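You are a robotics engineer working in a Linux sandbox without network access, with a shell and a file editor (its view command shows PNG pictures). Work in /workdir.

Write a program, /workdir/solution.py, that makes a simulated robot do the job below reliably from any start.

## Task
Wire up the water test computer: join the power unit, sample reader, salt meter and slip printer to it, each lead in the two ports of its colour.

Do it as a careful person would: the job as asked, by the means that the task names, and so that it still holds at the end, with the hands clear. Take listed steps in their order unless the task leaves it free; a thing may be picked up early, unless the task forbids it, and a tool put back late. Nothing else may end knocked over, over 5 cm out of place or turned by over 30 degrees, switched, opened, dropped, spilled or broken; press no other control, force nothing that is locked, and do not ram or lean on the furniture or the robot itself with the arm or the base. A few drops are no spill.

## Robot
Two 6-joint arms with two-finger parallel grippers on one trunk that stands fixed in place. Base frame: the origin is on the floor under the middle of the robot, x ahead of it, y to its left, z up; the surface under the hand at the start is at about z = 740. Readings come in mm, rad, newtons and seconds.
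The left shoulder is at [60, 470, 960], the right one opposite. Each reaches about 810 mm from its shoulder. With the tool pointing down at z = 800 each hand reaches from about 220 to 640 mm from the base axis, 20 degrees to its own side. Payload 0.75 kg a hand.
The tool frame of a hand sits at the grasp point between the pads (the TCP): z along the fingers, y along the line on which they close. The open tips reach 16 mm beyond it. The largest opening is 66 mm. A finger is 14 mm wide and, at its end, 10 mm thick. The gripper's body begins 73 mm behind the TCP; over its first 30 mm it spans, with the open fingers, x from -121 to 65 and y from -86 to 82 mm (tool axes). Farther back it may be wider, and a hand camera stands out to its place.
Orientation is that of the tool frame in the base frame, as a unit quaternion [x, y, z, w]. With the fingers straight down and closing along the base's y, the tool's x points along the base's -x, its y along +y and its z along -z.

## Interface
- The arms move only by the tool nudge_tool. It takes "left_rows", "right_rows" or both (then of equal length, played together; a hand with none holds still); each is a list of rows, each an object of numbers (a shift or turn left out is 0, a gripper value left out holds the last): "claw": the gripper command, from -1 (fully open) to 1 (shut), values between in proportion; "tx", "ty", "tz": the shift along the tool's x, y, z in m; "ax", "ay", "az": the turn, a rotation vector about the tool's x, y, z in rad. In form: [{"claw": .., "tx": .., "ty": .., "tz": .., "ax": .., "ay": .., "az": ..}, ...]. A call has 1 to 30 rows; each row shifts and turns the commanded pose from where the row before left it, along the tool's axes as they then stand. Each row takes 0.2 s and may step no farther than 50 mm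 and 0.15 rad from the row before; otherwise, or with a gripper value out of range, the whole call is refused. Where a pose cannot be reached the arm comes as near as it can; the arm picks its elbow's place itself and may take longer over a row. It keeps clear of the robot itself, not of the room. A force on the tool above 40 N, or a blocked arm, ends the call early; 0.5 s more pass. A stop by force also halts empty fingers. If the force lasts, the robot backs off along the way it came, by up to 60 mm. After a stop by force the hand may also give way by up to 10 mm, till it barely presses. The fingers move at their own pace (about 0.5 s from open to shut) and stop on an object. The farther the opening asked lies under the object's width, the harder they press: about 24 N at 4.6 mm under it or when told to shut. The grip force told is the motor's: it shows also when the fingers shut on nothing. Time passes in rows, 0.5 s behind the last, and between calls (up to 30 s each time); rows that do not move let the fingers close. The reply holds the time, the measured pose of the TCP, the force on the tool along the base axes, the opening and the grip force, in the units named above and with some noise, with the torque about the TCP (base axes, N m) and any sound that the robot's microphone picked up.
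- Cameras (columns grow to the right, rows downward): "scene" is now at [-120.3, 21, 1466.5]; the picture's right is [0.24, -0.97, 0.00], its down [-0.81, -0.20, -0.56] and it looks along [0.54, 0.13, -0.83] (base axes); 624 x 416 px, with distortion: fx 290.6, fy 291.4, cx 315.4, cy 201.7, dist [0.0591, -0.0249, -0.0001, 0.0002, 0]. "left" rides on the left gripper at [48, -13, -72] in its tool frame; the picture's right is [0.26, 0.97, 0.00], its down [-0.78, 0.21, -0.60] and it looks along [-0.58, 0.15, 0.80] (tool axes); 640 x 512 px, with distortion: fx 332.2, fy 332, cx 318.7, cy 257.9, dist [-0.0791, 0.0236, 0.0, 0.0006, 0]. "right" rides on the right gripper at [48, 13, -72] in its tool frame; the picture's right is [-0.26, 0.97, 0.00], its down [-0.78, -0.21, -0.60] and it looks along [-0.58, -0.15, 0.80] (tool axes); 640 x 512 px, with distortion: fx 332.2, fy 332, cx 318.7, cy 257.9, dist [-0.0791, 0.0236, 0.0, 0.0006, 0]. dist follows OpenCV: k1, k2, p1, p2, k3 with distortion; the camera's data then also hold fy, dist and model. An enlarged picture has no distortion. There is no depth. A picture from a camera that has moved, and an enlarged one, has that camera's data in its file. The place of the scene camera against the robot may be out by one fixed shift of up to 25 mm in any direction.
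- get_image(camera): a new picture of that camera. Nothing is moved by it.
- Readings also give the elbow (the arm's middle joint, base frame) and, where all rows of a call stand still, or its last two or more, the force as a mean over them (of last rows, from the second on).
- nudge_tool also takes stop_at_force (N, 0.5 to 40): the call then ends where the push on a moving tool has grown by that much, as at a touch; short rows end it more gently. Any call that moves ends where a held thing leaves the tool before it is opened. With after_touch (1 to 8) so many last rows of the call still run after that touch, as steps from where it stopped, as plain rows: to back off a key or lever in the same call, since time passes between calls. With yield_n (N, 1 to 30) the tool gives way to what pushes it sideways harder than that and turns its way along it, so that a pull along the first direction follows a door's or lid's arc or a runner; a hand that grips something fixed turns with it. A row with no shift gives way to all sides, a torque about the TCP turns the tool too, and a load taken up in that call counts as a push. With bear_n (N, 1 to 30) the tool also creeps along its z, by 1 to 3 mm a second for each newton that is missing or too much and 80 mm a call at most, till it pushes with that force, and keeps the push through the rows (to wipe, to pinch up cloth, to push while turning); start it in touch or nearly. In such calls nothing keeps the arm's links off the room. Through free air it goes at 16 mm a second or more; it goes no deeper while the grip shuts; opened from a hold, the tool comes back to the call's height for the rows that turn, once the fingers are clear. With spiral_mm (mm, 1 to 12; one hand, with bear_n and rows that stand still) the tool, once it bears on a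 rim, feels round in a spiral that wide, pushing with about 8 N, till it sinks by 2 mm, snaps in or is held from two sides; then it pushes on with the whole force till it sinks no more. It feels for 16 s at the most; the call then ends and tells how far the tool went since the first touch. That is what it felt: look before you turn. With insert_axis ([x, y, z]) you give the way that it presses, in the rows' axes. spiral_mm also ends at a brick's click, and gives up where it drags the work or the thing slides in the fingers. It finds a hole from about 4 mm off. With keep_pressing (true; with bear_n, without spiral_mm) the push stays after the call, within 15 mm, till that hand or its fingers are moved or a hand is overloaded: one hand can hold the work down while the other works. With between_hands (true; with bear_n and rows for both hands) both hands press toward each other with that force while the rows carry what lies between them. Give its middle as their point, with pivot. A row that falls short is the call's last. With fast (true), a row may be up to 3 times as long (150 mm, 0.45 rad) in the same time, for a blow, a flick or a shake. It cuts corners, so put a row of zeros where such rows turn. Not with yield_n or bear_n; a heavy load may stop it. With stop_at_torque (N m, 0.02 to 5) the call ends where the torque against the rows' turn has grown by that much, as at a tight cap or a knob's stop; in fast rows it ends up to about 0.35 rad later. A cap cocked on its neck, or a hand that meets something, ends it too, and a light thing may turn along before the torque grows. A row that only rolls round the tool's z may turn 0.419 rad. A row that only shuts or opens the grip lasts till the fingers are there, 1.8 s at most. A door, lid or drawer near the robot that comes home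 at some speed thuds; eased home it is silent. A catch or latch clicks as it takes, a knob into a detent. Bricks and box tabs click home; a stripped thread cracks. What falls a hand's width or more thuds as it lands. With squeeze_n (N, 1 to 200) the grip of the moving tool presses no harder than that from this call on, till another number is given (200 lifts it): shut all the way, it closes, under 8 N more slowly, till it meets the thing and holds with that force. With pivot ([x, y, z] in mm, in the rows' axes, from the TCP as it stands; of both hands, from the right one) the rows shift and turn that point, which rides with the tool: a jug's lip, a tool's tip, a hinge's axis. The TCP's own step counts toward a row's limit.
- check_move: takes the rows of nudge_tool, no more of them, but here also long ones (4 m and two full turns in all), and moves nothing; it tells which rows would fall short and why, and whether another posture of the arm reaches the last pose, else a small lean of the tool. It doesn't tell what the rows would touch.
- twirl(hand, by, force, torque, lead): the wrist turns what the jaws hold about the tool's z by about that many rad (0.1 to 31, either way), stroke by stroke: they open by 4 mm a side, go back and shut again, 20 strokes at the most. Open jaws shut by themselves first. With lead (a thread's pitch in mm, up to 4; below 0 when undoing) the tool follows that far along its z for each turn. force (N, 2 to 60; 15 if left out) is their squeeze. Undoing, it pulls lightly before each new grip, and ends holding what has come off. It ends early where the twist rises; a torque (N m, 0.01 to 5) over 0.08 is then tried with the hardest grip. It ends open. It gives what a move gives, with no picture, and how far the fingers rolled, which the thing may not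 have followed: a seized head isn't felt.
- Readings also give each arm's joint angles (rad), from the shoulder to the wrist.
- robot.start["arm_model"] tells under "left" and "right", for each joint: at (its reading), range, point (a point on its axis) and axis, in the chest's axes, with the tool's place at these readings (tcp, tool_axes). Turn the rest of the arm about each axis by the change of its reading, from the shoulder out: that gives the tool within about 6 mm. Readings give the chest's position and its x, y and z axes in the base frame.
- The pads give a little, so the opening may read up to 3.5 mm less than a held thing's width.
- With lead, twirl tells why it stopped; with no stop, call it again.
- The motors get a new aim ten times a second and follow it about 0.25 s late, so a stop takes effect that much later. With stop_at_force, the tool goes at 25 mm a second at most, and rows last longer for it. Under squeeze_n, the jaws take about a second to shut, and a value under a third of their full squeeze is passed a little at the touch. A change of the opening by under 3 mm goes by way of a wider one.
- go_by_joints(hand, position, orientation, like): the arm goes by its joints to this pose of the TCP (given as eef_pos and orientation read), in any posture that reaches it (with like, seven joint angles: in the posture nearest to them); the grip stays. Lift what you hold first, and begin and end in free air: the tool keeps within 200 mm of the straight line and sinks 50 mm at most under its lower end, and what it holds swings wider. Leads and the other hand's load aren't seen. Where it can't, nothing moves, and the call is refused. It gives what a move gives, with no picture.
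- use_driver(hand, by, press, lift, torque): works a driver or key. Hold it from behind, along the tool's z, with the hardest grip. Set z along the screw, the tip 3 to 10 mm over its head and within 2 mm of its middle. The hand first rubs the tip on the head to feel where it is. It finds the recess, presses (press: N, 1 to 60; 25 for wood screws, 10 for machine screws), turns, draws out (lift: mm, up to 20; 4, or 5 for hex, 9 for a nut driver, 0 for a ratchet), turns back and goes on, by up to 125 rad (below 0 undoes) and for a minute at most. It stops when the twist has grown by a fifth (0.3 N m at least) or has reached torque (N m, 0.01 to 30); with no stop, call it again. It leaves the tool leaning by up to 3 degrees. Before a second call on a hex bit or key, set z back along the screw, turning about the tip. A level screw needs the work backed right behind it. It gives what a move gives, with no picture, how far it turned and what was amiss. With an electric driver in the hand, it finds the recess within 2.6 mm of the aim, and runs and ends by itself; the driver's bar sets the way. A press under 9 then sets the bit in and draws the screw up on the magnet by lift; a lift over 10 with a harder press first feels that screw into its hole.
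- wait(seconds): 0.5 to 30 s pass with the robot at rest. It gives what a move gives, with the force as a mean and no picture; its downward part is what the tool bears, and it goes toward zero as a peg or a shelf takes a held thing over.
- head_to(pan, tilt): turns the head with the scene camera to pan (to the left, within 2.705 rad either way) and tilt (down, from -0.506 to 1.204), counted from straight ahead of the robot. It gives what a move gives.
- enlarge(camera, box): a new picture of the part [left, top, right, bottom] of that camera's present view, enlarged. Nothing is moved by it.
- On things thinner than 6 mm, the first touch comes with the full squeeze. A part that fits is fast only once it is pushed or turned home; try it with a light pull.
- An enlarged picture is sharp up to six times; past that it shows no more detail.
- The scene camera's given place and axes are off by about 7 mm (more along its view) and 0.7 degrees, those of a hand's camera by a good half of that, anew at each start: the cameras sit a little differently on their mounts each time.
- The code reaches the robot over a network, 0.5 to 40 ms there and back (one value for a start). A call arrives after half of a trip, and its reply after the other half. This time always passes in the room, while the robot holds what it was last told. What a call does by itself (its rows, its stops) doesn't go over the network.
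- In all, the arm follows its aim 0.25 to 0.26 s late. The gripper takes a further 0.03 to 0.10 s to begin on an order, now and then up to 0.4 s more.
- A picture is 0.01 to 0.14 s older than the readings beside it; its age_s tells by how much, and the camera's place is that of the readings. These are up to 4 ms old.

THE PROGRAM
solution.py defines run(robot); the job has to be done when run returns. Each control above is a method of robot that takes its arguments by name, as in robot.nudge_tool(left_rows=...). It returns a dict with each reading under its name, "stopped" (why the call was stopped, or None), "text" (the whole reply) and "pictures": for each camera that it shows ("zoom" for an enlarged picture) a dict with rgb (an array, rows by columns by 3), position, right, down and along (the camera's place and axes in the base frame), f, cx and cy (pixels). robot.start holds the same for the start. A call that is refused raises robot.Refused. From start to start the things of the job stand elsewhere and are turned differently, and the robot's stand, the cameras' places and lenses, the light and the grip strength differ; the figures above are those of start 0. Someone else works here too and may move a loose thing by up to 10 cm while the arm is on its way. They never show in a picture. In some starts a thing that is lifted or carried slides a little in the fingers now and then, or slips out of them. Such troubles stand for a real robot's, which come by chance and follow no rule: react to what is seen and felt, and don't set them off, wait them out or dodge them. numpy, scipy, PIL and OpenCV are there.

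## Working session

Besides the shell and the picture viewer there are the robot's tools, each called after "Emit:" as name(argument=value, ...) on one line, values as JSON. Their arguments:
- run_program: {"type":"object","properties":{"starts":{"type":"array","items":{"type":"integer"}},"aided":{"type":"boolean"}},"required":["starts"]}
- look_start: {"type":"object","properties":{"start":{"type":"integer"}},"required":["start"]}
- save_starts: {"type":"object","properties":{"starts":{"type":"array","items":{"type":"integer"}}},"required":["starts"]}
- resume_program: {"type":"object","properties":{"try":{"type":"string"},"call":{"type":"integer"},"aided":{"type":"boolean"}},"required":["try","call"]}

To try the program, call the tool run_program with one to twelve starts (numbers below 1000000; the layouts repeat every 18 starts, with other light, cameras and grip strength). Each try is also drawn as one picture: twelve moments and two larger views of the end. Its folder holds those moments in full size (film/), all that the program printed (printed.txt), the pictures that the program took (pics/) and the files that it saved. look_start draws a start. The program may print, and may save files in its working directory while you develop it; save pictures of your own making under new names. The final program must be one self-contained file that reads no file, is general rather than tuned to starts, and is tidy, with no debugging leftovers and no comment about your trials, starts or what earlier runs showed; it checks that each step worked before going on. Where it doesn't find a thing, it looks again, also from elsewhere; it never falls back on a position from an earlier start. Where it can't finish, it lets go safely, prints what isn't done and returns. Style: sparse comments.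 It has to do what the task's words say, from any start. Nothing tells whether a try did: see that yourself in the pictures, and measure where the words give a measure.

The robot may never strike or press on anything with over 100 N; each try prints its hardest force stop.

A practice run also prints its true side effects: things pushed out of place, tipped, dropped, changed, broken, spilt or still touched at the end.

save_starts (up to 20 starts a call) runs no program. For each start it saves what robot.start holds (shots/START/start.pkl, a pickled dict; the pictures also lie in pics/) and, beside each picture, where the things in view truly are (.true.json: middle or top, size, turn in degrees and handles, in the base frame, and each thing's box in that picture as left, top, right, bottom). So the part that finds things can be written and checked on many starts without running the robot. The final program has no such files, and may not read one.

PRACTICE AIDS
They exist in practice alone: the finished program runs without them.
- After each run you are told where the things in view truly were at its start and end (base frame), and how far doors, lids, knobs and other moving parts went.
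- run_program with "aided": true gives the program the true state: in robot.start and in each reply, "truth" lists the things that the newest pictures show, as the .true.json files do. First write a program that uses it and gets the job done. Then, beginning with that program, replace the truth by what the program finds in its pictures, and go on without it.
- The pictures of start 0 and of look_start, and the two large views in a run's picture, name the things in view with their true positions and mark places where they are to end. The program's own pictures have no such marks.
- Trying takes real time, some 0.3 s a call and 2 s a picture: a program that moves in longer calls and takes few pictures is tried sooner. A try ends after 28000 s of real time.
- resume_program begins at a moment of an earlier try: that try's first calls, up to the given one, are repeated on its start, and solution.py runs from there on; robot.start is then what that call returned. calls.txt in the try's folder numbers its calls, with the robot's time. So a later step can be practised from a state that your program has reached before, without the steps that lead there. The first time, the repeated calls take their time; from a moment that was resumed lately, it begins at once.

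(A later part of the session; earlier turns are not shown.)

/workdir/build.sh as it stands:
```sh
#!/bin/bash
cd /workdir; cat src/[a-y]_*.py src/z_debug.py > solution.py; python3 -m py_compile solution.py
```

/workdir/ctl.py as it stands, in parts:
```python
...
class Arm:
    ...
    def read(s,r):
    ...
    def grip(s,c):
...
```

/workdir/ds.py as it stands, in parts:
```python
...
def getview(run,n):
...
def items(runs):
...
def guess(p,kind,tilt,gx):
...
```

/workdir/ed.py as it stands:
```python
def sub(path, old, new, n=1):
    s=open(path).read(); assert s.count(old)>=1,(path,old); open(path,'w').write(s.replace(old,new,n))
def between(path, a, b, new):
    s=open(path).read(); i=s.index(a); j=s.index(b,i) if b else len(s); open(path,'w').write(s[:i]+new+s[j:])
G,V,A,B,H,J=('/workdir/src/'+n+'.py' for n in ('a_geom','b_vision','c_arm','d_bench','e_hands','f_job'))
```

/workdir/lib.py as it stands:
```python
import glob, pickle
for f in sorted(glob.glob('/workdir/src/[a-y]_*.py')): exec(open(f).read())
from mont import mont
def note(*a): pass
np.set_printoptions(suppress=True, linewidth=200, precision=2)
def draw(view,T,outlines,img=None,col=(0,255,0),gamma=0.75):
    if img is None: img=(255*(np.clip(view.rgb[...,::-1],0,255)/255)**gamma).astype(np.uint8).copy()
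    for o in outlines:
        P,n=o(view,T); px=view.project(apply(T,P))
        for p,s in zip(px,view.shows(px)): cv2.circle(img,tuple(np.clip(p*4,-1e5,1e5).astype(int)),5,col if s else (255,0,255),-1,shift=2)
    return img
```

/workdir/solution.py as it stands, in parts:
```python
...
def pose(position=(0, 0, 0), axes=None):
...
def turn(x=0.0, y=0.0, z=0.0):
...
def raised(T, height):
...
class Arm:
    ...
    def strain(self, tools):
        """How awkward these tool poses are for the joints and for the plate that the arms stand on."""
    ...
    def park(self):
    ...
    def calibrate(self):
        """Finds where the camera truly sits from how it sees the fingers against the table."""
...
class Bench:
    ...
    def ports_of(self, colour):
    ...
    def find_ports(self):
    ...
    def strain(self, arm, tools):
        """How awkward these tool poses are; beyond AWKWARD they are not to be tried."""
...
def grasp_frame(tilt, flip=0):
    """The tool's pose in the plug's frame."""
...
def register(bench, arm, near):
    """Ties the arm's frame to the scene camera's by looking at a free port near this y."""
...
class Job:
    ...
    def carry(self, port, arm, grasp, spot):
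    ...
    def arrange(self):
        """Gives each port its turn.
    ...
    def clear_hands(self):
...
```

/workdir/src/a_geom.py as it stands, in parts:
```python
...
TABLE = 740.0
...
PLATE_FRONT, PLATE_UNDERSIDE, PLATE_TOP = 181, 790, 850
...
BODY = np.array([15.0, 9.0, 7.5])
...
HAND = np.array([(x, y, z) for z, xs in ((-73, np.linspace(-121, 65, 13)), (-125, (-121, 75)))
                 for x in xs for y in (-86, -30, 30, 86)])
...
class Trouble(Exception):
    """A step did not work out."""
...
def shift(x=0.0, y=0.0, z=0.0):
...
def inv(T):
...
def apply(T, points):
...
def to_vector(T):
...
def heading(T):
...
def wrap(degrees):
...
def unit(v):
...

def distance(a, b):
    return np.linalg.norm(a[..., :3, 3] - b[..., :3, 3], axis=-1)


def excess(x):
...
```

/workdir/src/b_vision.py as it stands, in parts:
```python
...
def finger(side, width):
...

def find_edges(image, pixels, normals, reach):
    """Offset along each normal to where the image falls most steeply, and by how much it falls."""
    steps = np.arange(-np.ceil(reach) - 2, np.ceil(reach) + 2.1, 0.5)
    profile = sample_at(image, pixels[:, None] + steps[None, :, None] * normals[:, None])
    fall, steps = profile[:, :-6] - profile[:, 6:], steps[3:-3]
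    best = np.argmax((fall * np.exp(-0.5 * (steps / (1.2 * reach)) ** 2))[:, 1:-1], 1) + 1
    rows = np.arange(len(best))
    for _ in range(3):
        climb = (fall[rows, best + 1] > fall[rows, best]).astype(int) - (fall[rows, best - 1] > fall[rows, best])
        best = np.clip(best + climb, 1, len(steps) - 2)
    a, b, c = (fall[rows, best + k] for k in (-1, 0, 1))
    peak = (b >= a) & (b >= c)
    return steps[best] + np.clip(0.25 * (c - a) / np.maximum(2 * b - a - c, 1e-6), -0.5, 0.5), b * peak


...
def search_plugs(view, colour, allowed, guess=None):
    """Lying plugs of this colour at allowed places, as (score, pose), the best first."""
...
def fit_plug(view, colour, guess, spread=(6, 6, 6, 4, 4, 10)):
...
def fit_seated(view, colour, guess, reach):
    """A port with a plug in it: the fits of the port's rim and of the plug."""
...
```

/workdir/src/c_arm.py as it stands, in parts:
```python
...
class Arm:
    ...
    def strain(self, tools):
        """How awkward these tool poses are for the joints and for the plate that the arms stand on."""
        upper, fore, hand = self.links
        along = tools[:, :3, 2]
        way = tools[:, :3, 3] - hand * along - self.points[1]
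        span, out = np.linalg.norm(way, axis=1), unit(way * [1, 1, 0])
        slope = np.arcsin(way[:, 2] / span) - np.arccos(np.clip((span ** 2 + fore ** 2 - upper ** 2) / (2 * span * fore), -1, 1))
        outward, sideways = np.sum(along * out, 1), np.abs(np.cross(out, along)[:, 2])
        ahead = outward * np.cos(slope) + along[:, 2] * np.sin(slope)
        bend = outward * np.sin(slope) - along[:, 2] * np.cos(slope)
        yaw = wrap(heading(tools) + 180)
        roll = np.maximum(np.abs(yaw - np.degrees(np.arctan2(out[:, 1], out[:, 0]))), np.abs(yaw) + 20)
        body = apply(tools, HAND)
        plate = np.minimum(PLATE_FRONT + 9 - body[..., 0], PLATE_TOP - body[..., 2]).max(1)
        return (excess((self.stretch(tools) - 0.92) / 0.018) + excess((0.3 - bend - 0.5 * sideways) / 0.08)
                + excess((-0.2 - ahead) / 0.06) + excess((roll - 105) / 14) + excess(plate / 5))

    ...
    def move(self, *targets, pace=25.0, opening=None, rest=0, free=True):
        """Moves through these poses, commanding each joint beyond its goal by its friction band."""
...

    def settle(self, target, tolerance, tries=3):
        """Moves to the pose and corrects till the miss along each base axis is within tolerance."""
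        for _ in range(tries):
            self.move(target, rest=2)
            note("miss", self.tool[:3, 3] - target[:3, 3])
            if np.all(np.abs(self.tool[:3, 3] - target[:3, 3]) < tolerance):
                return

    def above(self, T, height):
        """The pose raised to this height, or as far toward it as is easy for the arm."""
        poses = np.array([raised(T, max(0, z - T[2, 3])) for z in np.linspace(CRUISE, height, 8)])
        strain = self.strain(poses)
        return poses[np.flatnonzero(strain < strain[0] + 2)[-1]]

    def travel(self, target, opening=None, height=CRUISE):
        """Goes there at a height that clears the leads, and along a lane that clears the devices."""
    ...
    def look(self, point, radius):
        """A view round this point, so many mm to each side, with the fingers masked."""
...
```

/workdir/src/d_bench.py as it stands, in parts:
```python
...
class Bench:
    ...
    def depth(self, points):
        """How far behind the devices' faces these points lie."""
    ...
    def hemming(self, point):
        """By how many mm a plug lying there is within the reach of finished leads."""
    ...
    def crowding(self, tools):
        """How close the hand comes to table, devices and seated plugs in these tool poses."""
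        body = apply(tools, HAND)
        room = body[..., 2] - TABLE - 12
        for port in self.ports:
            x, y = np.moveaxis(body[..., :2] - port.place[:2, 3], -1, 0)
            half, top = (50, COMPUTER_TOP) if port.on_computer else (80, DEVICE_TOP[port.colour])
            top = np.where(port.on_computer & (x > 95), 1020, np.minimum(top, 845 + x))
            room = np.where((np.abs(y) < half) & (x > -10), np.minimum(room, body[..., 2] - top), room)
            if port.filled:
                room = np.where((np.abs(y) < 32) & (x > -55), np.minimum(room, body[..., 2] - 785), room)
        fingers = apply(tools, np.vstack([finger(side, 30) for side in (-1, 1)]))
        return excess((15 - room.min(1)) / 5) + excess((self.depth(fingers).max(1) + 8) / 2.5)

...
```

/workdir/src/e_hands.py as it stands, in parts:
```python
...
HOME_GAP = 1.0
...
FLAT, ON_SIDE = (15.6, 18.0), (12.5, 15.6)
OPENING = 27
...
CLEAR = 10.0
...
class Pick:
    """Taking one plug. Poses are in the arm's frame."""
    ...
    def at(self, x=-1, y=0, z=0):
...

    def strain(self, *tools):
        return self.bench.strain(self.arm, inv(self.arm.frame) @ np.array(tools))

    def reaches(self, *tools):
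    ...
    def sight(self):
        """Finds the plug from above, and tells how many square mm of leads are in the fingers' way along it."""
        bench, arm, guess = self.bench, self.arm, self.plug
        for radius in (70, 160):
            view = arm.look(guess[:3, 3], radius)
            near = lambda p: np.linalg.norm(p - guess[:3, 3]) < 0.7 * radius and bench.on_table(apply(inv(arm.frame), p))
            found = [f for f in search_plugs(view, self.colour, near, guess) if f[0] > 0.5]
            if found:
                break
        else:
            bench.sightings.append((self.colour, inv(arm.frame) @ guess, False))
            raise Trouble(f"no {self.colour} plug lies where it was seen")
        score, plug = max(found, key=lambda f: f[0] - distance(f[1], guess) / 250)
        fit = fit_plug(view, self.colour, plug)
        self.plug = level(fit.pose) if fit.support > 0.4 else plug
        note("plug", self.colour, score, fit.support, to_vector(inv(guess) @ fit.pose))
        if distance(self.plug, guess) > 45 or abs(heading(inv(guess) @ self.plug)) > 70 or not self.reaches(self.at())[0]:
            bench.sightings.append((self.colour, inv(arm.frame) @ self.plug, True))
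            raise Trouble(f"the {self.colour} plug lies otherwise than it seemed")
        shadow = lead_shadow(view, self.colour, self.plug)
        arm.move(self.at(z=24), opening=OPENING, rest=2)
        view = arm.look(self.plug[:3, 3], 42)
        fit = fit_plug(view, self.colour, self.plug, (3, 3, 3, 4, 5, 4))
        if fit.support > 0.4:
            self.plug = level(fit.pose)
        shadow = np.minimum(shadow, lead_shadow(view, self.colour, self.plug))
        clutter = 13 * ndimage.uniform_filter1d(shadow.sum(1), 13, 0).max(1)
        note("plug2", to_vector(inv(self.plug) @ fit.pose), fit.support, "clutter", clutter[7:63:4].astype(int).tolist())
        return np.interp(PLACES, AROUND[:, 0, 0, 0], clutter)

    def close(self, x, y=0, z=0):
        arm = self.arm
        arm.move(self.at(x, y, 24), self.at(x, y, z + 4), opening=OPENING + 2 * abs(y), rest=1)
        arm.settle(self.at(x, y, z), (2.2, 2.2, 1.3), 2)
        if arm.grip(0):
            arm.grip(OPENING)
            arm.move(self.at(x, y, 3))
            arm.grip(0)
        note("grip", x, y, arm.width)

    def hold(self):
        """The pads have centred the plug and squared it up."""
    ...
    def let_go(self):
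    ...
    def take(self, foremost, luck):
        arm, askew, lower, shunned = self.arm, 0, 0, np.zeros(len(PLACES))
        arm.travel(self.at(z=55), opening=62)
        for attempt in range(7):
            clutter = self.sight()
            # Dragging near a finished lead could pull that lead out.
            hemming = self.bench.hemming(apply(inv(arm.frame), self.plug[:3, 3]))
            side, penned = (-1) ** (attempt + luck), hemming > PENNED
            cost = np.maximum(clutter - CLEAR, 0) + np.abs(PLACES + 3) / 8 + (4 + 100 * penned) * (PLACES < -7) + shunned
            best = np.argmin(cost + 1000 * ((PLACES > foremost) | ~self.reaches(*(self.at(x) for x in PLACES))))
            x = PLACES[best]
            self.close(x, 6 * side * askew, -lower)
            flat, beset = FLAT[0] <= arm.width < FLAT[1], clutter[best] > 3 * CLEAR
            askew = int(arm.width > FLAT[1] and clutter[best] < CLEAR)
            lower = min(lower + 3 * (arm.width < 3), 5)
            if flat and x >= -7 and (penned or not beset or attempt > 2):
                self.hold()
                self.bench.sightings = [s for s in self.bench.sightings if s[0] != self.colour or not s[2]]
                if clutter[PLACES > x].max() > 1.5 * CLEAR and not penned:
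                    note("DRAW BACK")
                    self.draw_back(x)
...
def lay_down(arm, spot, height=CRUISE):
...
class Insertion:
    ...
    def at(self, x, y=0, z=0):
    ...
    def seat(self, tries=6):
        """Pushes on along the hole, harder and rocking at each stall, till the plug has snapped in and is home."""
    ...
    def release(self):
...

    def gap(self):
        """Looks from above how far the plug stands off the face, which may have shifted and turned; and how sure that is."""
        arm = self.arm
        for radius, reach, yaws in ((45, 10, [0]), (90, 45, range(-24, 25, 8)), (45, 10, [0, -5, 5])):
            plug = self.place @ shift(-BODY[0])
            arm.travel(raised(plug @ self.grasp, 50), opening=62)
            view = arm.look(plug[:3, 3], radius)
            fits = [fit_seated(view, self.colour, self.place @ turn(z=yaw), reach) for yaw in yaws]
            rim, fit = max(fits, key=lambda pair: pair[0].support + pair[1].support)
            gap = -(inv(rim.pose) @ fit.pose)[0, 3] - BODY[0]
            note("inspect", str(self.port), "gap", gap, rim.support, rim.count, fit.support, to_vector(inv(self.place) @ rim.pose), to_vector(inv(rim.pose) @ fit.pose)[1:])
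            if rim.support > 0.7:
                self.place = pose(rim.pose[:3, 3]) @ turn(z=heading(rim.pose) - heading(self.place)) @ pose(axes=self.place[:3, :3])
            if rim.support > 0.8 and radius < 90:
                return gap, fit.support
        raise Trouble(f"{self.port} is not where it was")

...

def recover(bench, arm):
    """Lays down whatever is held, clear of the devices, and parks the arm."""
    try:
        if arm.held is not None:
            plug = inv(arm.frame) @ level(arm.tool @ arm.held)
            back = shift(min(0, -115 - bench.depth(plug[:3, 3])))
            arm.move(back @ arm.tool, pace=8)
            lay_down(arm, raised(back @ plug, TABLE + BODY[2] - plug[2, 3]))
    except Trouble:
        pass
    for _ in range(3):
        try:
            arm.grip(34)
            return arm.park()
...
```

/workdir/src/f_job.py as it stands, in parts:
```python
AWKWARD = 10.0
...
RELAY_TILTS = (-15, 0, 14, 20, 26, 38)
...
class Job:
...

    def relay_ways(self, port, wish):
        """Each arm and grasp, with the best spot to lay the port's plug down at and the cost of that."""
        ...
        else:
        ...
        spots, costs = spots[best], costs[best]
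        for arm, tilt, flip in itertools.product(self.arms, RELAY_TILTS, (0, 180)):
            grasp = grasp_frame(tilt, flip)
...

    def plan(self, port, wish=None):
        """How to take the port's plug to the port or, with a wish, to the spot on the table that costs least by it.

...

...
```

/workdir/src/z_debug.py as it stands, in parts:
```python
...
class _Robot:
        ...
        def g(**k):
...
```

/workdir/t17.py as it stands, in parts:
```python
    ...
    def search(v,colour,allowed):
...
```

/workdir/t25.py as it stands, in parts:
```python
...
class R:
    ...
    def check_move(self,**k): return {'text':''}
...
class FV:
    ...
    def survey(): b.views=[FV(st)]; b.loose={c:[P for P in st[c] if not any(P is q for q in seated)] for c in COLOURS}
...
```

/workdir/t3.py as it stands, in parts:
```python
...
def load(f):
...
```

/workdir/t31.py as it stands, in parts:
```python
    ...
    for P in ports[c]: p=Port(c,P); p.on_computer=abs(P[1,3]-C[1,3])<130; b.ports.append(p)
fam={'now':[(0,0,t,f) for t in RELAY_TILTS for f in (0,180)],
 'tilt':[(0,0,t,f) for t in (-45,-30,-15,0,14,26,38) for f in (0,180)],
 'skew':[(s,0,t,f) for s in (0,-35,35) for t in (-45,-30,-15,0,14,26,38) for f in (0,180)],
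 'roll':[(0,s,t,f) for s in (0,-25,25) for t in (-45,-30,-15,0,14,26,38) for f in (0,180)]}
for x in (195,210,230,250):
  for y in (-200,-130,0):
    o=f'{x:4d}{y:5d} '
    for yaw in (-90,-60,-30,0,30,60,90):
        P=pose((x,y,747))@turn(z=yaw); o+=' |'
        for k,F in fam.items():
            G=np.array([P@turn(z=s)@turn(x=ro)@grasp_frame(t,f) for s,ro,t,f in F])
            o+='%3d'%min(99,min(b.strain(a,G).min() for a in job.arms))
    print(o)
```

```bash
cd /workdir; cat src/[a-y]_*.py > solution.py; cat >> solution.py <<'E'

def note(*a): pass
def run(robot):
    import pickle
    job = Job(robot); out = []
    for arm in job.arms: arm.park()
    arm = job.arms[1]
    rng = np.random.default_rng(0)
    while len(out) < 900:
        P = pose((rng.uniform(185, 270), rng.uniform(-330, 40), 747)) @ turn(z=rng.uniform(-100, 100))
        roll, tilt = rng.choice([0, -25, 25]), rng.choice([-45, -30, -15, 0, 14, 26])
        T = P @ turn(x=roll) @ grasp_frame(tilt)
        s = arm.strain(T[None])[0]
        if s > 14: continue
        rows = arm.rows([raised(T, h) for h in (100, 60, 30, 15, 0)], 250)
        out.append(dict(P=P, roll=roll, tilt=tilt, T=T, s=s, n=len(rows), text=robot.check_move(right_rows=rows)["text"]))
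    pickle.dump(out, open("probe.pkl", "wb"))
E
```

```text
(no output)
```

Emit:
run_program(starts=[110])

```text
start 110: the program ran to its end; ended at 30 s after 902 calls; force stops 0; side effects: none; picture: runs/025_start110/film.png
truly, at the start (base frame, mm): blue lead middle [210.0, 312.0, 743.0]; blue plug middle [324.0, 399.0, 747.0], turned -85.0 degrees; blue plug middle [336.0, 245.0, 747.0], turned -85.0 degrees; black lead middle [239.0, 22.0, 744.0]; black plug middle [367.0, 87.0, 747.0], turned -96.0 degrees; black plug middle [351.0, -66.0, 747.0], turned -95.0 degrees; yellow lead middle [255.0, -72.0, 743.0]; yellow plug middle [388.0, -16.0, 747.0], turned -99.0 degrees; yellow plug middle [363.0, -168.0, 747.0], turned -99.0 degrees; red lead middle [249.0, -307.0, 743.0]; red plug middle [370.0, -227.0, 747.0], turned -89.0 degrees; red plug middle [373.0, -381.0, 747.0], turned -89.0 degrees; test computer middle [552.0, 9.0, 877.0], turned -90.0 degrees; sample reader middle [543.0, 245.0, 791.0], turned -87.0 degrees; salt meter middle [528.0, -221.0, 780.0], turned -93.0 degrees
truly, at the end (base frame, mm): blue lead middle [210.0, 312.0, 743.0]; blue plug middle [324.0, 399.0, 747.0], turned -85.0 degrees; blue plug middle [336.0, 245.0, 747.0], turned -85.0 degrees; black lead middle [239.0, 22.0, 744.0]; black plug middle [367.0, 87.0, 747.0], turned -96.0 degrees; black plug middle [351.0, -66.0, 747.0], turned -95.0 degrees; yellow lead middle [255.0, -72.0, 743.0]; yellow plug middle [388.0, -16.0, 747.0], turned -99.0 degrees; yellow plug middle [363.0, -168.0, 747.0], turned -99.0 degrees; red lead middle [249.0, -307.0, 743.0]; red plug middle [370.0, -227.0, 747.0], turned -89.0 degrees; red plug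 middle [373.0, -381.0, 747.0], turned -89.0 degrees; reagent tablet box middle [300.0, 690.0, 748.0], turned 7.0 degrees; power unit middle [534.0, 417.0, 783.0], turned -81.0 degrees; slip printer middle [536.0, -376.0, 805.0], turned -96.0 degrees; sample reader middle [543.0, 245.0, 791.0], turned -87.0 degrees
truly, parts that move: white mailer right inner wall turns from 90 (shut) to 0 (open) degrees: 0 at the start, 0 to 0 on the way, 0 at the end
```

```bash
cd /workdir; ./build.sh; cat > t32.py <<'E'
from lib import *
import re,collections
D=pickle.load(open('runs/025_start110/probe.pkl','rb'))
why=collections.Counter()
for d in D:
    t=d['text']; d['ok']='fall short' not in t
    m=re.search(r'fall short: row ([\d, ]+) \(row \d+: ([^;]*);',t)
    d['first']=None if d['ok'] else d['n']-int(m[1].split(',')[0]); d['why']=None if d['ok'] else m[2]; why[d['why'],d['first']]+=1
    body=apply(d['T'],HAND); d['plate']=np.minimum(PLATE_FRONT+9-body[:,0],PLATE_TOP-body[:,2]).max()
print(why)
for lo in range(-40,21,5):
    S=[d for d in D if lo<=d['plate']<lo+5]
    print(lo,len(S),sum(d['ok'] for d in S),collections.Counter((d['why'][:22],d['first']) for d in S if not d['ok']))
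print('fails with plate<0')
for d in [d for d in D if not d['ok'] and d['plate']<0][:25]: print(d['P'][:2,3].astype(int),int(heading(d['P'])),d['roll'],d['tilt'],round(d['s'],1),round(d['plate']),d['first'],d['why'])
pickle.dump(D,open('probe2.pkl','wb'))
E
python3 t32.py
```

```text
Counter({(None, None): 688, ("the arm would meet the robot's body", 3): 149, ("the arm would meet the robot's body", 2): 28, ("the arm would meet the robot's body", 0): 16, ("the arm would meet the robot's body", 1): 16, ('joint 2 at its end (1 is at the shoulder)', 0): 2, ('joint 2 at its end (1 is at the shoulder)', 2): 1})
-40 20 20 Counter()
-35 43 43 Counter()
-30 39 39 Counter()
-25 61 61 Counter()
-20 49 46 Counter({('the arm would meet the', 3): 2, ('the arm would meet the', 2): 1})
-15 85 76 Counter({('the arm would meet the', 3): 7, ('the arm would meet the', 0): 2})
-10 50 39 Counter({('the arm would meet the', 3): 11})
-5 75 58 Counter({('the arm would meet the', 3): 17})
0 101 74 Counter({('the arm would meet the', 3): 27})
5 56 43 Counter({('the arm would meet the', 3): 13})
10 105 60 Counter({('the arm would meet the', 3): 34, ('the arm would meet the', 1): 5, ('the arm would meet the', 2): 3, ('the arm would meet the', 0): 3})
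15 131 47 Counter({('the arm would meet the', 3): 38, ('the arm would meet the', 2): 24, ('the arm would meet the', 0): 11, ('the arm would meet the', 1): 11})
20 0 0 Counter()
fails with plate<0
[ 219 -256] -81 -25 0 1.9 -12 0 the arm would meet the robot's body
[190 -21] -23 -25 -30 0.0 -7 3 the arm would meet the robot's body
[ 199 -178] -51 -25 -30 0.1 -2 3 the arm would meet the robot's body
[260   8] 14 25 -45 8.1 -78 0 joint 2 at its end (1 is at the shoulder)
[ 201 -175] 49 25 -15 0.0 -1 3 the arm would meet the robot's body
[ 187 -313] -40 -25 -45 0.0 -4 3 the arm would meet the robot's body
[ 206 -329] -36 -25 -30 0.0 -13 0 the arm would meet the robot's body
[ 195 -126] 56 25 -15 0.0 0 3 the arm would meet the robot's body
[267  21] -32 -25 -45 13.0 -73 2 joint 2 at its end (1 is at the shoulder)
[209 -45] 98 25 0 0.9 -11 3 the arm would meet the robot's body
[ 193 -275] 14 25 -30 0.0 -7 3 the arm would meet the robot's body
[ 193 -284] -93 -25 0 3.9 -5 3 the arm would meet the robot's body
[201 -66] 90 25 0 0.2 -12 3 the arm would meet the robot's body
[ 185 -252] 27 25 -30 0.0 -3 3 the arm would meet the robot's body
[191 -50] -13 -25 -45 0.0 -20 2 the arm would meet the robot's body
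[ 208 -309] -56 -25 -45 0.0 -7 3 the arm would meet the robot's body
[ 204 -268] 88 25 0 0.1 -12 3 the arm would meet the robot's body
[ 198 -139] -32 -25 -45 0.0 -18 3 the arm would meet the robot's body
[191 -88] -16 -25 -30 0.0 -6 3 the arm would meet the robot's body
[ 185 -269] 8 0 -45 0.0 -3 3 the arm would meet the robot's body
[194 -71] 33 25 -30 0.0 -7 3 the arm would meet the robot's body
[ 201 -281] -74 -25 0 0.8 -3 3 the arm would meet the robot's body
[189   6] 9 0 -45 3.1 -3 3 the arm would meet the robot's body
[197  17] -84 -25 0 10.5 -11 3 the arm would meet the robot's body
[194 -88] -54 -25 -15 1.1 -1 3 the arm would meet the robot's body
```

```bash
cd /workdir; cat > t33.py <<'E'
from lib import *
import collections
D=pickle.load(open('probe2.pkl','rb'))
D=[d for d in D if d['ok'] or 'body' in d['why']]
F=np.vstack([finger(s,66) for s in(-1,1)]); F2=np.vstack([F,[[x,y,-73] for x in(-25,25) for y in(-86,86)]])
FF=np.vstack([(1-t)*F[[0,1,2,3,8,9,10,11]]+t*F[[4,5,6,7,12,13,14,15]] for t in (0,.5,1,1.5,2)])
def pen(T,pts,under=790):
    b=apply(T,pts); return np.minimum(np.minimum(PLATE_FRONT+9-b[:,0],PLATE_TOP-b[:,2]),b[:,2]-under).max()
for name,f in dict(hand=lambda T:pen(T,HAND,0),both=lambda T:max(pen(raised(T,h),np.vstack([HAND,FF])) for h in(0,15,30,60)),
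   fx=lambda T:max(pen(T,HAND,0),(PLATE_FRONT+9-apply(T,FF)[:,0]).max()),
   fx1=lambda T:max(pen(T,HAND,0),(PLATE_FRONT+9-apply(T,F)[:,0]).max())).items():
    v=np.array([f(d['T']) for d in D]); ok=np.array([d['ok'] for d in D])
    print(name,' '.join('%d:%d/%d'%(lo,(~ok[(v>=lo)&(v<lo+5)]).sum(),((v>=lo)&(v<lo+5)).sum()) for lo in range(-25,45,5)))
E
python3 t33.py
```

```text
hand -25:0/61 -20:3/49 -15:9/85 -10:11/50 -5:17/75 0:27/101 5:13/56 10:45/105 15:84/131 20:0/0 25:0/0 30:0/0 35:0/0 40:0/0
both -25:0/58 -20:0/47 -15:0/66 -10:0/48 -5:0/71 0:1/94 5:16/66 10:34/94 15:39/86 20:40/40 25:79/79 30:0/0 35:0/0 40:0/0
fx -25:0/58 -20:0/47 -15:0/66 -10:0/48 -5:0/71 0:1/94 5:15/64 10:32/93 15:36/83 20:41/41 25:27/27 30:14/14 35:13/13 40:11/11
fx1 -25:0/58 -20:0/47 -15:0/70 -10:0/47 -5:0/70 0:1/93 5:16/65 10:38/98 15:64/111 20:35/35 25:22/22 30:15/15 35:5/5 40:4/4
```

```bash
cd /workdir; python3 - <<'E'
from ed import *
sub(A,'''        plate = np.minimum(PLATE_FRONT + 9 - body[..., 0], PLATE_TOP - body[..., 2]).max(1)
''','''        plate = np.minimum(PLATE_FRONT + 9 - body[..., 0], PLATE_TOP - body[..., 2]).max(1)
        plate = np.maximum(plate, PLATE_FRONT + 9 - apply(tools, fingers(62))[..., 0].min(1))
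''')
sub(V,'''def find_edges(''','''def fingers(width):
    return np.vstack([finger(side, width) for side in (-1, 1)])


def find_edges(''')
sub(B,'''        fingers = apply(tools, np.vstack([finger(side, 30) for side in (-1, 1)]))
        return excess((15 - room.min(1)) / 5) + excess((self.depth(fingers).max(1) + 8) / 2.5)''','''        return excess((15 - room.min(1)) / 5) + excess((self.depth(apply(tools, fingers(30))).max(1) + 8) / 2.5)''')
s=open('t31.py').read()
s=s[:s.index('fam=')]+'''
fam={'now':[(0,0,t,f) for t in RELAY_TILTS for f in (0,180)],
 'skew':[(s,0,t,f) for s in (0,-30,30) for t in (-30,-15,0,14,26,38) for f in (0,180)],
 'roll':[(0,s,t,f) for s in (0,-25,25) for t in (-30,-15,0,14,26,38) for f in (0,180)],
 'both':[(k,s,t,f) for k in (0,-30,30) for s in (0,-25,25) for t in (-30,-15,0,14,26,38) for f in (0,180)]}
for x in (185,195,210,230,250):
  for y in (-130,):
    o=f'{x:4d}{y:5d} '
    for yaw in (0,15,30,45,60,75,90):
        P=pose((x,y,747))@turn(z=yaw); o+=' |'
        for k,F in fam.items():
            G=np.array([P@turn(z=s)@turn(x=ro)@grasp_frame(t,f) for s,ro,t,f in F])
            o+='%3d'%min(99,min(b.strain(a,G).min() for a in job.arms))
    print(o)
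'''
open('t31.py','w').write(s)
E
python3 t31.py
```

```text
 185 -130  |  4  4  4  4 | 17 15 15 15 | 43  4 28  4 | 52 15 40 15 | 88 28 49 28 | 99 50 53 40 | 99 78 50 47
 195 -130  |  1  1  1  1 |  7  4  4  4 | 20  1 11  1 | 37  4 19  4 | 58 11 26 11 | 79 30 29 19 | 82 49 26 25
 210 -130  |  1  1  1  1 |  4  1  1  1 |  8  1  3  1 | 14  1  4  1 | 28  6  6  3 | 41 14  6  4 | 37 28  4  4
 230 -130  |  0  0  0  0 |  1  1  1  0 |  4  0  1  0 |  8  1  0  0 | 10  1  0  0 | 10  6  0  0 | 11 10  0  0
 250 -130  |  0  0  0  0 |  0  0  0  0 |  1  0  0  0 |  2  0  0  0 |  6  1  0  0 | 10  1  0  0 | 11  3  0  0
```

```bash
cd /workdir; grep -E "^#(15[7-9]|16[0-9]|17[0-8]) " runs/024_start110/log.txt | grep -v loose | cut -c1-150; for d in runs/024_start*; do echo $d; grep -B1 "passed its limit" $d/log.txt | grep -v "passed its" | grep -v "^--" | awk '{printf "%s:%s ", $1, $3}'; echo; done; grep -B6 -A3 "at 49 N" runs/024_start123/log.txt | cut -c1-150;  grep -B12 -A3 "slipped" runs/024_start112/log.txt | cut -c1-150
```

```text
#157 p21 plan the blue port of the computer <328 240 747 y3> left tilt 14.00 cost 10.80 spot <280 120 747 y0> wish
#159 p22 plug blue 0.90 0.71 [10.7 -13.9 -6.2 -2.4 0.3 8.3]
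#161 p23 plug2 [0.0 0.0 0.0 -4.3 -0.4 -0.0] 0.48 clutter (28, 32, 29, 15, 17, 18, 15, 11, 6, 2, 0, 0, 0, 0)
#163 p23 miss [1.6 -0.3 5.1]
#164 p23 !! ['stopped in row 3 (left hand): the force on the tool passed its limit at 42 N (the readings are from after the stop)']
#171 p23 plan the blue port of the computer <328 240 747 y3> left tilt 14.00 cost 10.80 spot <280 120 747 y0> wish
#173 p24 plug blue 0.91 0.91 [3.2 -13.9 6.0 -3.2 3.5 8.0]
#175 p25 plug2 [0.0 0.0 0.0 -3.5 3.1 0.1] 0.98 clutter (2, 2, 2, 0, 1, 1, 0, 0, 0, 0, 0, 0, 0, 0)
#177 p25 miss [-0.5 1.1 0.1]
#178 p25 grip -3.00 0 17.00
runs/024_start107
#306:seat 
runs/024_start108
#213:seat #403:near #404:seat #406:seat #407:seat #408:seat #456:seat 
runs/024_start110
#163:miss #449:seat #450:seat #451:seat 
runs/024_start112
#280:seat #368:enter #372:seat #373:seat #374:seat #376:seat #377:seat #378:seat #447:seat #448:seat 
runs/024_start123
#54:miss #283:seat #285:seat 
runs/024_start99
#238:seat #239:seat #240:seat #358:enter #365:seat #366:seat #367:seat #368:seat #369:seat 
#46 p4 loose yellow ((0.98, <423 70 747 y-9>), (0.97, <393 -73 747 y-9>))
#47 p4 plan the red port of the salt meter <440 -257 747 y-12> right tilt 20.00 cost 0.02 spot None 
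#49 p5 plug red 0.93 0.89 [-4.8 4.2 4.8 0.1 6.0 -2.4]
#51 p6 plug2 [0.0 0.0 0.0 0.7 3.5 -0.0] 0.98 clutter (0, 0, 0, 0, 0, 0, 0, 0, 0, 0, 0, 0, 0, 0)
#53 p6 miss [4.2 4.5 9.8]
#54 p6 miss [5.2 4.3 9.4]
#55 p6 !! ['stopped in row 1 (right hand): the force on the tool passed its limit at 49 N (the readings are from after the stop)']
#58 p6 grip -3.00 0 17.00
#60 p7 held [3.7 0.0 -0.2 0.7 2.9 -0.6] 0.97 58
#61 p8 port [0.9 2.7 2.0 -0.0 0.7 -1.6] 0.96 82
#116 p15 loose black ((0.92, <444 221 747 y-15>), (0.91, <408 74 747 y-15>), (0.12, <330 -460 747 y9>))
#116 p15 loose blue ((0.91, <456 347 747 y-9>), (0.88, <477 494 747 y-12>))
#116 p15 loose red ((0.97, <303 -143 747 y39>))
#116 p15 loose yellow ((0.97, <451 9 747 y-12>), (0.96, <413 -113 747 y-3>))
#117 p15 plan the blue port of the computer <456 347 747 y-9> left tilt 14.00 cost 13.50 spot <304 300 747 y0> wish
#119 p16 plug blue 0.93 0.95 [-4.5 1.1 -0.3 0.9 1.1 -3.1]
#121 p17 plug2 [0.0 0.0 0.0 1.2 3.4 -0.0] 0.97 clutter (9, 12, 14, 12, 11, 11, 11, 10, 7, 3, 1, 0, 14, 76)
#123 p17 miss [3.1 -0.5 1.7]
#124 p17 miss [2.3 -0.6 0.9]
#125 p17 grip 5.00 0 16.90
#125 p17 DRAW BACK
#127 p17 !! ['stopped in row 7 (left hand): the held thing left the tool']
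Trouble: the plug slipped out of the fingers.
#133 p17 loose black ((0.91, <408 74 747 y-15>), (0.91, <444 221 747 y-15>), (0.15, <363 -461 747 y6>))
#133 p17 loose blue ((0.88, <477 494 747 y-12>), (0.83, <409 345 747 y-15>))
#133 p17 loose red ((0.97, <303 -143 747 y39>))
```

```bash
cd /workdir; python3 - <<'E'
import glob,re,numpy as np
rows=[]
for f in sorted(glob.glob('runs/02[1-4]_*/log.txt')):
    cur=[]
    for l in open(f):
        w=l.split()
        if len(w)>2 and w[2]=='miss': cur.append([float(x) for x in re.findall(r'-?\d+\.\d',l)])
        elif len(w)>2 and w[2]=='grip' and cur: rows.append((f[5:18],w[0],cur,float(w[-1]))); cur=[]
z=np.array([r[2][0][2] for r in rows]); print(len(z),np.percentile(z,[1,10,50,90,95,99]).round(1))
for r in rows:
    if r[2][0][2]>3.6: print(r)
E
cat > t34.py <<'E'
from ds import *
import os
runs=sorted(os.path.basename(d) for d in glob.glob('runs/02[34]_*'))
S=[]
for run,n,kind,col,tilt,gx in items(runs):
    if kind!='plug': continue
    v,p=getview(run,n); g=guess(p,kind,tilt,gx)
    found=[f for f in search_plugs(v,col,lambda q:np.linalg.norm(q-g[:3,3])<49,g) if f[0]>.5]
    if not found: continue
    plug=max(found,key=lambda f:f[0]-distance(f[1],g)/250)[1]
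    ray=unit(plug[:3,3]-v.camera[:3,3])
    fits=[fit_plug(v,col,pose(ray*d)@plug) for d in (0,-8,-16,8)]
    s=[f.support for f in fits]; k=int(np.argmax(s)); S.append((s[0],max(s[:2]),max(s[:3]),max(s)))
    if s[k]>s[0]+0.05: print(run,n,col,np.round(s,2),[round(f.pose[2,3]-g[2,3],1) for f in fits])
print(len(S),np.percentile(S,[2,10,25,50],axis=0).round(2))
E
python3 t34.py
```

```text
392 [-2.6 -1.2  0.1  1.4  2.4  7.1]
('021_start59/l', '#95', [[3.3, -1.5, 8.5], [3.4, -2.0, 8.1]], 17.2)
('021_start69/l', '#955', [[2.2, 3.9, 7.3], [-1.4, -2.4, -3.2]], 16.9)
('021_start73/l', '#117', [[-0.5, 0.7, 7.1], [-0.3, 1.0, 7.1]], 16.9)
('021_start73/l', '#491', [[-0.5, 0.4, 6.0], [-0.2, 0.9, 5.8]], 17.1)
('021_start73/l', '#765', [[0.6, 1.9, 5.6], [0.7, 2.0, 5.6]], 17.0)
('021_start73/l', '#793', [[0.9, 2.2, 6.7], [0.9, 2.2, 6.8]], 17.0)
('022_start84/l', '#253', [[2.0, 0.2, 4.1], [2.0, 0.2, 4.0]], 17.2)
('022_start85/l', '#144', [[2.7, 5.5, 10.8], [2.8, 5.3, 10.7]], 0.0)
('022_start87/l', '#585', [[1.8, -2.4, 6.0], [2.3, -2.8, 4.9]], 7.1)
('022_start87/l', '#595', [[3.7, -2.0, 5.1], [1.1, -2.0, 1.3]], 16.9)
('022_start87/l', '#614', [[1.8, -2.3, 5.2], [1.7, -1.5, 3.1]], 4.6)
('023_start97/l', '#77', [[-0.4, 0.7, 6.7], [-0.6, 0.6, 6.6]], 16.8)
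('024_start110/', '#178', [[1.6, -0.3, 5.1], [-0.5, 1.1, 0.1]], 17.0)
('024_start123/', '#58', [[4.2, 4.5, 9.8], [5.2, 4.3, 9.4]], 17.0)
024_start110 3 red [0.67 0.59 0.81 0.69] [np.float64(-10.3), np.float64(-4.7), np.float64(-0.8), np.float64(-11.6)]
024_start110 6 red [0.63 0.84 0.85 0.7 ] [np.float64(-10.1), np.float64(-1.6), np.float64(-1.5), np.float64(-13.5)]
024_start110 10 red [0.73 0.73 0.81 0.73] [np.float64(1.6), np.float64(2.1), np.float64(11.3), np.float64(1.3)]
024_start112 8 red [0.43 0.63 0.64 0.72] [np.float64(-3.3), np.float64(-0.2), np.float64(-0.2), np.float64(-10.9)]
024_start123 26 yellow [0.85 0.86 0.98 0.84] [np.float64(9.2), np.float64(9.6), np.float64(10.4), np.float64(8.9)]
024_start123 72 red [0.88 0.87 0.94 0.87] [np.float64(5.0), np.float64(5.4), np.float64(6.0), np.float64(4.6)]
142 [[0.62 0.63 0.65 0.66]
 [0.71 0.71 0.72 0.72]
 [0.81 0.83 0.83 0.83]
 [0.94 0.94 0.94 0.94]]
```

```bash
cd /workdir; grep -n "settle" src/*.py; python3 - <<'E'
from ed import *
between(A,'    def settle(self','    def above(self','')
between(H,'    def close(self, x, y=0, z=0):','        if arm.grip(0):','''    def close(self, x, y=0, z=0, wider=0):
        arm, target = self.arm, self.at(x, y, z)
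        for opening in OPENING + wider + 2 * abs(y) + np.array([0, 12]):
            arm.move(self.at(x, y, 24), self.at(x, y, z + 4), opening=opening, rest=1)
            arm.move(target, rest=2)
            miss = arm.tool[:3, 3] - target[:3, 3]
            note("miss", miss)
            # A finger that lands on the plug stays 10 mm too high, one that meets the table less.
            if miss[2] < 8:
                break
        if np.any(np.abs(miss) > (2.2, 2.2, 1.3)):
            arm.move(raised(target, miss[2] * (miss[2] > 4)), rest=2)
''')
sub(H,'''            arm.grip(OPENING)
            arm.move(self.at(x, y, 3))''','''            arm.grip(opening)
            arm.move(self.at(x, y, 3))''')
sub(H,'''    def strain(self, *tools):
        return self.bench.strain(self.arm, inv(self.arm.frame) @ np.array(tools))
''','''    def lying(self):
        """The plug's pose in the scene camera's frame, which knows the table's height better."""
        return on_the_table(inv(self.arm.frame) @ self.plug)

    def strain(self, *tools):
        return self.bench.strain(self.arm, self.lying() @ inv(self.plug) @ np.array(tools))
''')
sub(G,'''def distance(a, b):''','''def on_the_table(plug):
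    return raised(plug, TABLE + BODY[2] - plug[2, 3])


def distance(a, b):''')
sub(H,'''bench.sightings.append((self.colour, inv(arm.frame) @ guess, False))''','''bench.sightings.append((self.colour, self.lying(), False))''')
sub(H,'''bench.sightings.append((self.colour, inv(arm.frame) @ self.plug, True))''','''bench.sightings.append((self.colour, self.lying(), True))''')
sub(H,'''        fit = fit_plug(view, self.colour, plug)
        self.plug''','''        nearer = unit(view.camera[:3, 3] - plug[:3, 3])
        fit = max((fit_plug(view, self.colour, pose(nearer * mm) @ plug) for mm in (0, 14)), key=lambda fit: fit.support)
        self.plug''')
sub(H,'''hemming = self.bench.hemming(apply(inv(arm.frame), self.plug[:3, 3]))''','''hemming = self.bench.hemming(self.lying()[:3, 3])''')
sub(H,'''lay_down(arm, raised(back @ plug, TABLE + BODY[2] - plug[2, 3]))''','''lay_down(arm, on_the_table(back @ plug))''')
sub(H,'''        arm.travel(self.at(z=55), opening=62)
        for attempt in range(7):''','''        # Fingers that do not close square to the plug need more room and may hold it by its edges.
        slack = 12 * (abs(self.grasp[1, 1]) < 0.99)
        arm.travel(self.at(z=55), opening=62)
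        for attempt in range(7):''')
sub(H,'''            self.close(x, 6 * side * askew, -lower)
            flat, beset = FLAT[0] <= arm.width < FLAT[1], clutter[best] > 3 * CLEAR''','''            self.close(x, 6 * side * askew, -lower, slack)
            flat, beset = FLAT[0] <= arm.width < FLAT[1] + slack, clutter[best] > 3 * CLEAR''')
between(H,'    def gap(self):','def recover(','''    def gap(self, height):
        """Looks from above how far the plug stands off the face, which may have shifted and turned; and how sure that is."""
        arm = self.arm
        for radius, reach, yaws in ((45, 10, [0]), (90, 45, range(-24, 25, 8)), (45, 10, [0, -5, 5])):
            plug = self.place @ shift(-BODY[0])
            arm.travel(raised(plug @ self.grasp, height), opening=62)
            view = arm.look(plug[:3, 3], radius)
            fits = [fit_seated(view, self.colour, self.place @ turn(z=yaw), reach) for yaw in yaws]
            rim, fit = max(fits, key=lambda pair: pair[0].support + pair[1].support)
            gap = -(inv(rim.pose) @ fit.pose)[0, 3] - BODY[0]
            note("inspect", str(self.port), "gap", gap, rim.support, rim.count, fit.support, to_vector(inv(self.place) @ rim.pose), to_vector(inv(rim.pose) @ fit.pose)[1:], height)
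            if rim.support > 0.7:
                self.place = pose(rim.pose[:3, 3]) @ turn(z=heading(rim.pose) - heading(self.place)) @ pose(axes=self.place[:3, :3])
            if rim.support > 0.8 and radius < 90:
                return gap, fit.support
        raise Trouble(f"{self.port} is not where it was")

    def inspect(self):
        """Looks whether the plug is still home. If not, presses it home, or takes it away if it hangs by its pin."""
        arm = self.arm
        for attempt in range(3):
            gap, support = self.gap(50)
            if gap < HOME_GAP + 0.5 * attempt or attempt == 2:
                return gap < HOME_GAP + 1
            self.gap(18)
            hangs = gap > 4.5 and support < 0.45
            pick = Pick(self.bench, arm, self.colour, self.place @ shift(-BODY[0] - min(gap, 8)), self.grasp)
            pick.close(-3 + 2 * attempt, z=-9 if hangs else -3, wider=7)
            if not FLAT[0] <= arm.width < FLAT[1] + 0.5 + 4 * hangs:
                self.port.filled = arm.width > 3 or support > 0.5
                pick.let_go()
                if not self.port.filled:
                    return False
                continue
            self.port.filled = arm.snapped = False
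            pick.hold()
            if hangs:
                raise Trouble(f"the plug hung out of {self.port}")
            self.seat(3 + 3 * attempt)
            self.release()


''')
between(J,'''        for arm, tilt, flip in itertools.product(self.arms, RELAY_TILTS, (0, 180)):''','    def plan(self','''        for at_plug, arm, grasp, flip in self.relay_grasps(plug, 100 + (0 if wish else 3 * AWKWARD)):
            swing = np.abs(wrap(heading(spots) + flip) - wrap(heading(plug) + flip))
            total = costs + 2 * self.cost(arm, spots @ grasp) + 300 * (swing > 160)
            yield at_plug + total.min() + 6 + 5 * port.relays, arm, grasp, spots[np.argmin(total)]

''')
sub(J,'''    def relay_ways(self, port, wish):''','''    def relay_grasps(self, plug, limit):
        """Arms and grasps that reach the plug. Close to the plate the fingers may also lean and turn away from it."""
        twists = itertools.product((0, -25, 25), (0, -30, 30)) if plug[0, 3] < PLATE_FRONT + 75 else [(0, 0)]
        found = []
        for arm, tilt, flip, (roll, skew) in itertools.product(self.arms, RELAY_TILTS, (0, 180), twists):
            grasp = turn(roll, 0, skew) @ grasp_frame(tilt, flip)
            cost = self.cost(arm, plug @ grasp)[0]
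            if cost < limit:
                found.append((cost + ((tilt - 14) / 16) ** 2 + flip / 90 + (abs(roll) + abs(skew)) / 6, arm, grasp, flip))
        return sorted(found, key=lambda f: f[0])[:24]

    def relay_ways(self, port, wish):''')
E
grep -n "def strain" -A3 src/e_hands.py; grep -n "Pick(" src/*.py; sed -n '/def inspect/,/return not/p' src/f_job.py
```

```text
src/c_arm.py:154:    def settle(self, target, tolerance, tries=3):
src/e_hands.py:89:        arm.settle(self.at(x, y, z), (2.2, 2.2, 1.3), 2)
54:    def strain(self, *tools):
55-        return self.bench.strain(self.arm, self.lying() @ inv(self.plug) @ np.array(tools))
56-
57-    def reaches(self, *tools):
src/e_hands.py:345:            pick = Pick(self.bench, arm, self.colour, self.place @ shift(-BODY[0] - min(gap, 8)), self.grasp)
src/f_job.py:110:            Pick(self.bench, arm, port.colour, arm.frame @ port.plug, grasp).take(foremost, port.failures)
    def inspect(self):
        """Goes over all plugs that are in, since a tug on a lead loosens a plug without a sound."""
        self.doubtful = []
        for arm in self.arms:
            for port in sorted(self.bench.ports, key=lambda p: arm.sign * p.place[1, 3]):
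                try:
                    if port.filled and port.insertion.arm is arm and not port.insertion.inspect():
                        self.doubtful.append(port)
                except self.faults as trouble:
                    print(f"Trouble: {trouble}.")
                    if not isinstance(trouble, Trouble): note("EXCEPTION", __import__("traceback").format_exc())
                    self.doubtful.append(port)
                    recover(self.bench, arm)
            recover(self.bench, arm)
        return not self.doubtful
```

```bash
cd /workdir; cat > test_hook.py <<'E'

def _work(self):
    bench = self.bench
    for arm in self.arms: arm.park()
    for arm in self.arms: arm.calibrate(); arm.park()
    bench.find_ports()
    for arm in self.arms: register(bench, arm, 190 * arm.sign); arm.park()
    bench.survey(); self.arrange()
    arm = self.arms[1]
    right, left = bench.ports_of("red")
    self.carry(right, *self.plan(right)[1:])
    bench.survey(); self.arrange()
    k = int(abs(self.arms[0].robot.start["left_eef_pos"][0]) * 10) % 2
    spot = pose((212, right.place[1, 3] + 80, 747)) @ turn(z=(70, 50)[k])
    grasp = min((turn(r) @ grasp_frame(t) for r in (-25, 25) for t in (-15, 0, 14)), key=lambda g: bench.strain(arm, spot @ g)[0] + bench.strain(arm, left.plug @ g)[0])
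    note("TEST nasty", spot)
    try: self.carry(left, arm, grasp, spot)
    except Trouble as t: print("test trouble", t); self.clear_hands()
    for n in range(4):
        try:
            bench.survey(); self.arrange()
            if left.filled: break
            move = self.plan(left); note("TEST twist", np.degrees(Rotation.from_matrix(move[2][:3, :3]).as_rotvec()) if move else None)
            self.carry(*move)
        except self.faults as t: print("test trouble", t); self.clear_hands()
    for port in [bench.ports_of("blue")[1], bench.ports_of("yellow")[0]]:
        try:
            bench.survey(); self.arrange(); self.carry(*self.plan(port))
        except self.faults as t: print("test trouble", t); self.clear_hands()
    self.clear_hands()
    for port, out in zip([p for p in bench.ports if p.filled], (9, 6, 12, 6)):
        ins = port.insertion; arm = ins.arm
        ins.gap(50); ins.gap(18)
        pick = Pick(bench, arm, port.colour, ins.place @ shift(-BODY[0]), ins.grasp); pick.close(-3, z=-3, wider=7); pick.hold()
        note("TEST pull", str(port), out)
        arm.move(pick.at(-3 - out, 0, -3), pace=3, rest=2, free=False); pick.let_go(); arm.park()
    note("TEST inspect")
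    self.inspect()
    note("TEST doubtful", [str(p) for p in self.doubtful])
    self.inspect()
Job.work = _work
E
./build.sh; cat test_hook.py >> solution.py; python3 -m py_compile solution.py; python3 t25.py 2 7 13 2>&1 | cut -c1-330
```

```text
 2 redLw(173,-213,0°r14) redLw(197,-195,0°r0) redR bluRw(197,129,0°l14) bluL blaLw(113,147,0°l14) blaR blaL yelL yelR bluRr(149,57,0°l14) bluR redLr(137,-69,0°r0) redL
 7 redLw(210,-150,0°r-15) redRr(121,-420,-72°r-15) redR bluRw(66,66,-18°l20) bluL blaR blaL yelLr(66,30,0°l14) yelL yelRr(150,-60,0°r0) yelR bluR redLr(150,-42,0°r-15) redL
13 redLw(197,-100,0°r14) redR bluRw(198,223,0°l14) bluL blaLw(66,205,0°l26) blaRw(98,133,0°l14) yelRw(72,-154,0°r14) yelLr(111,43,0°l14) yelL yelR blaLw(78,169,0°l20) blaR blaL bluRr(147,61,0°l0) bluR redLr(137,-64,0°r14) redL
```

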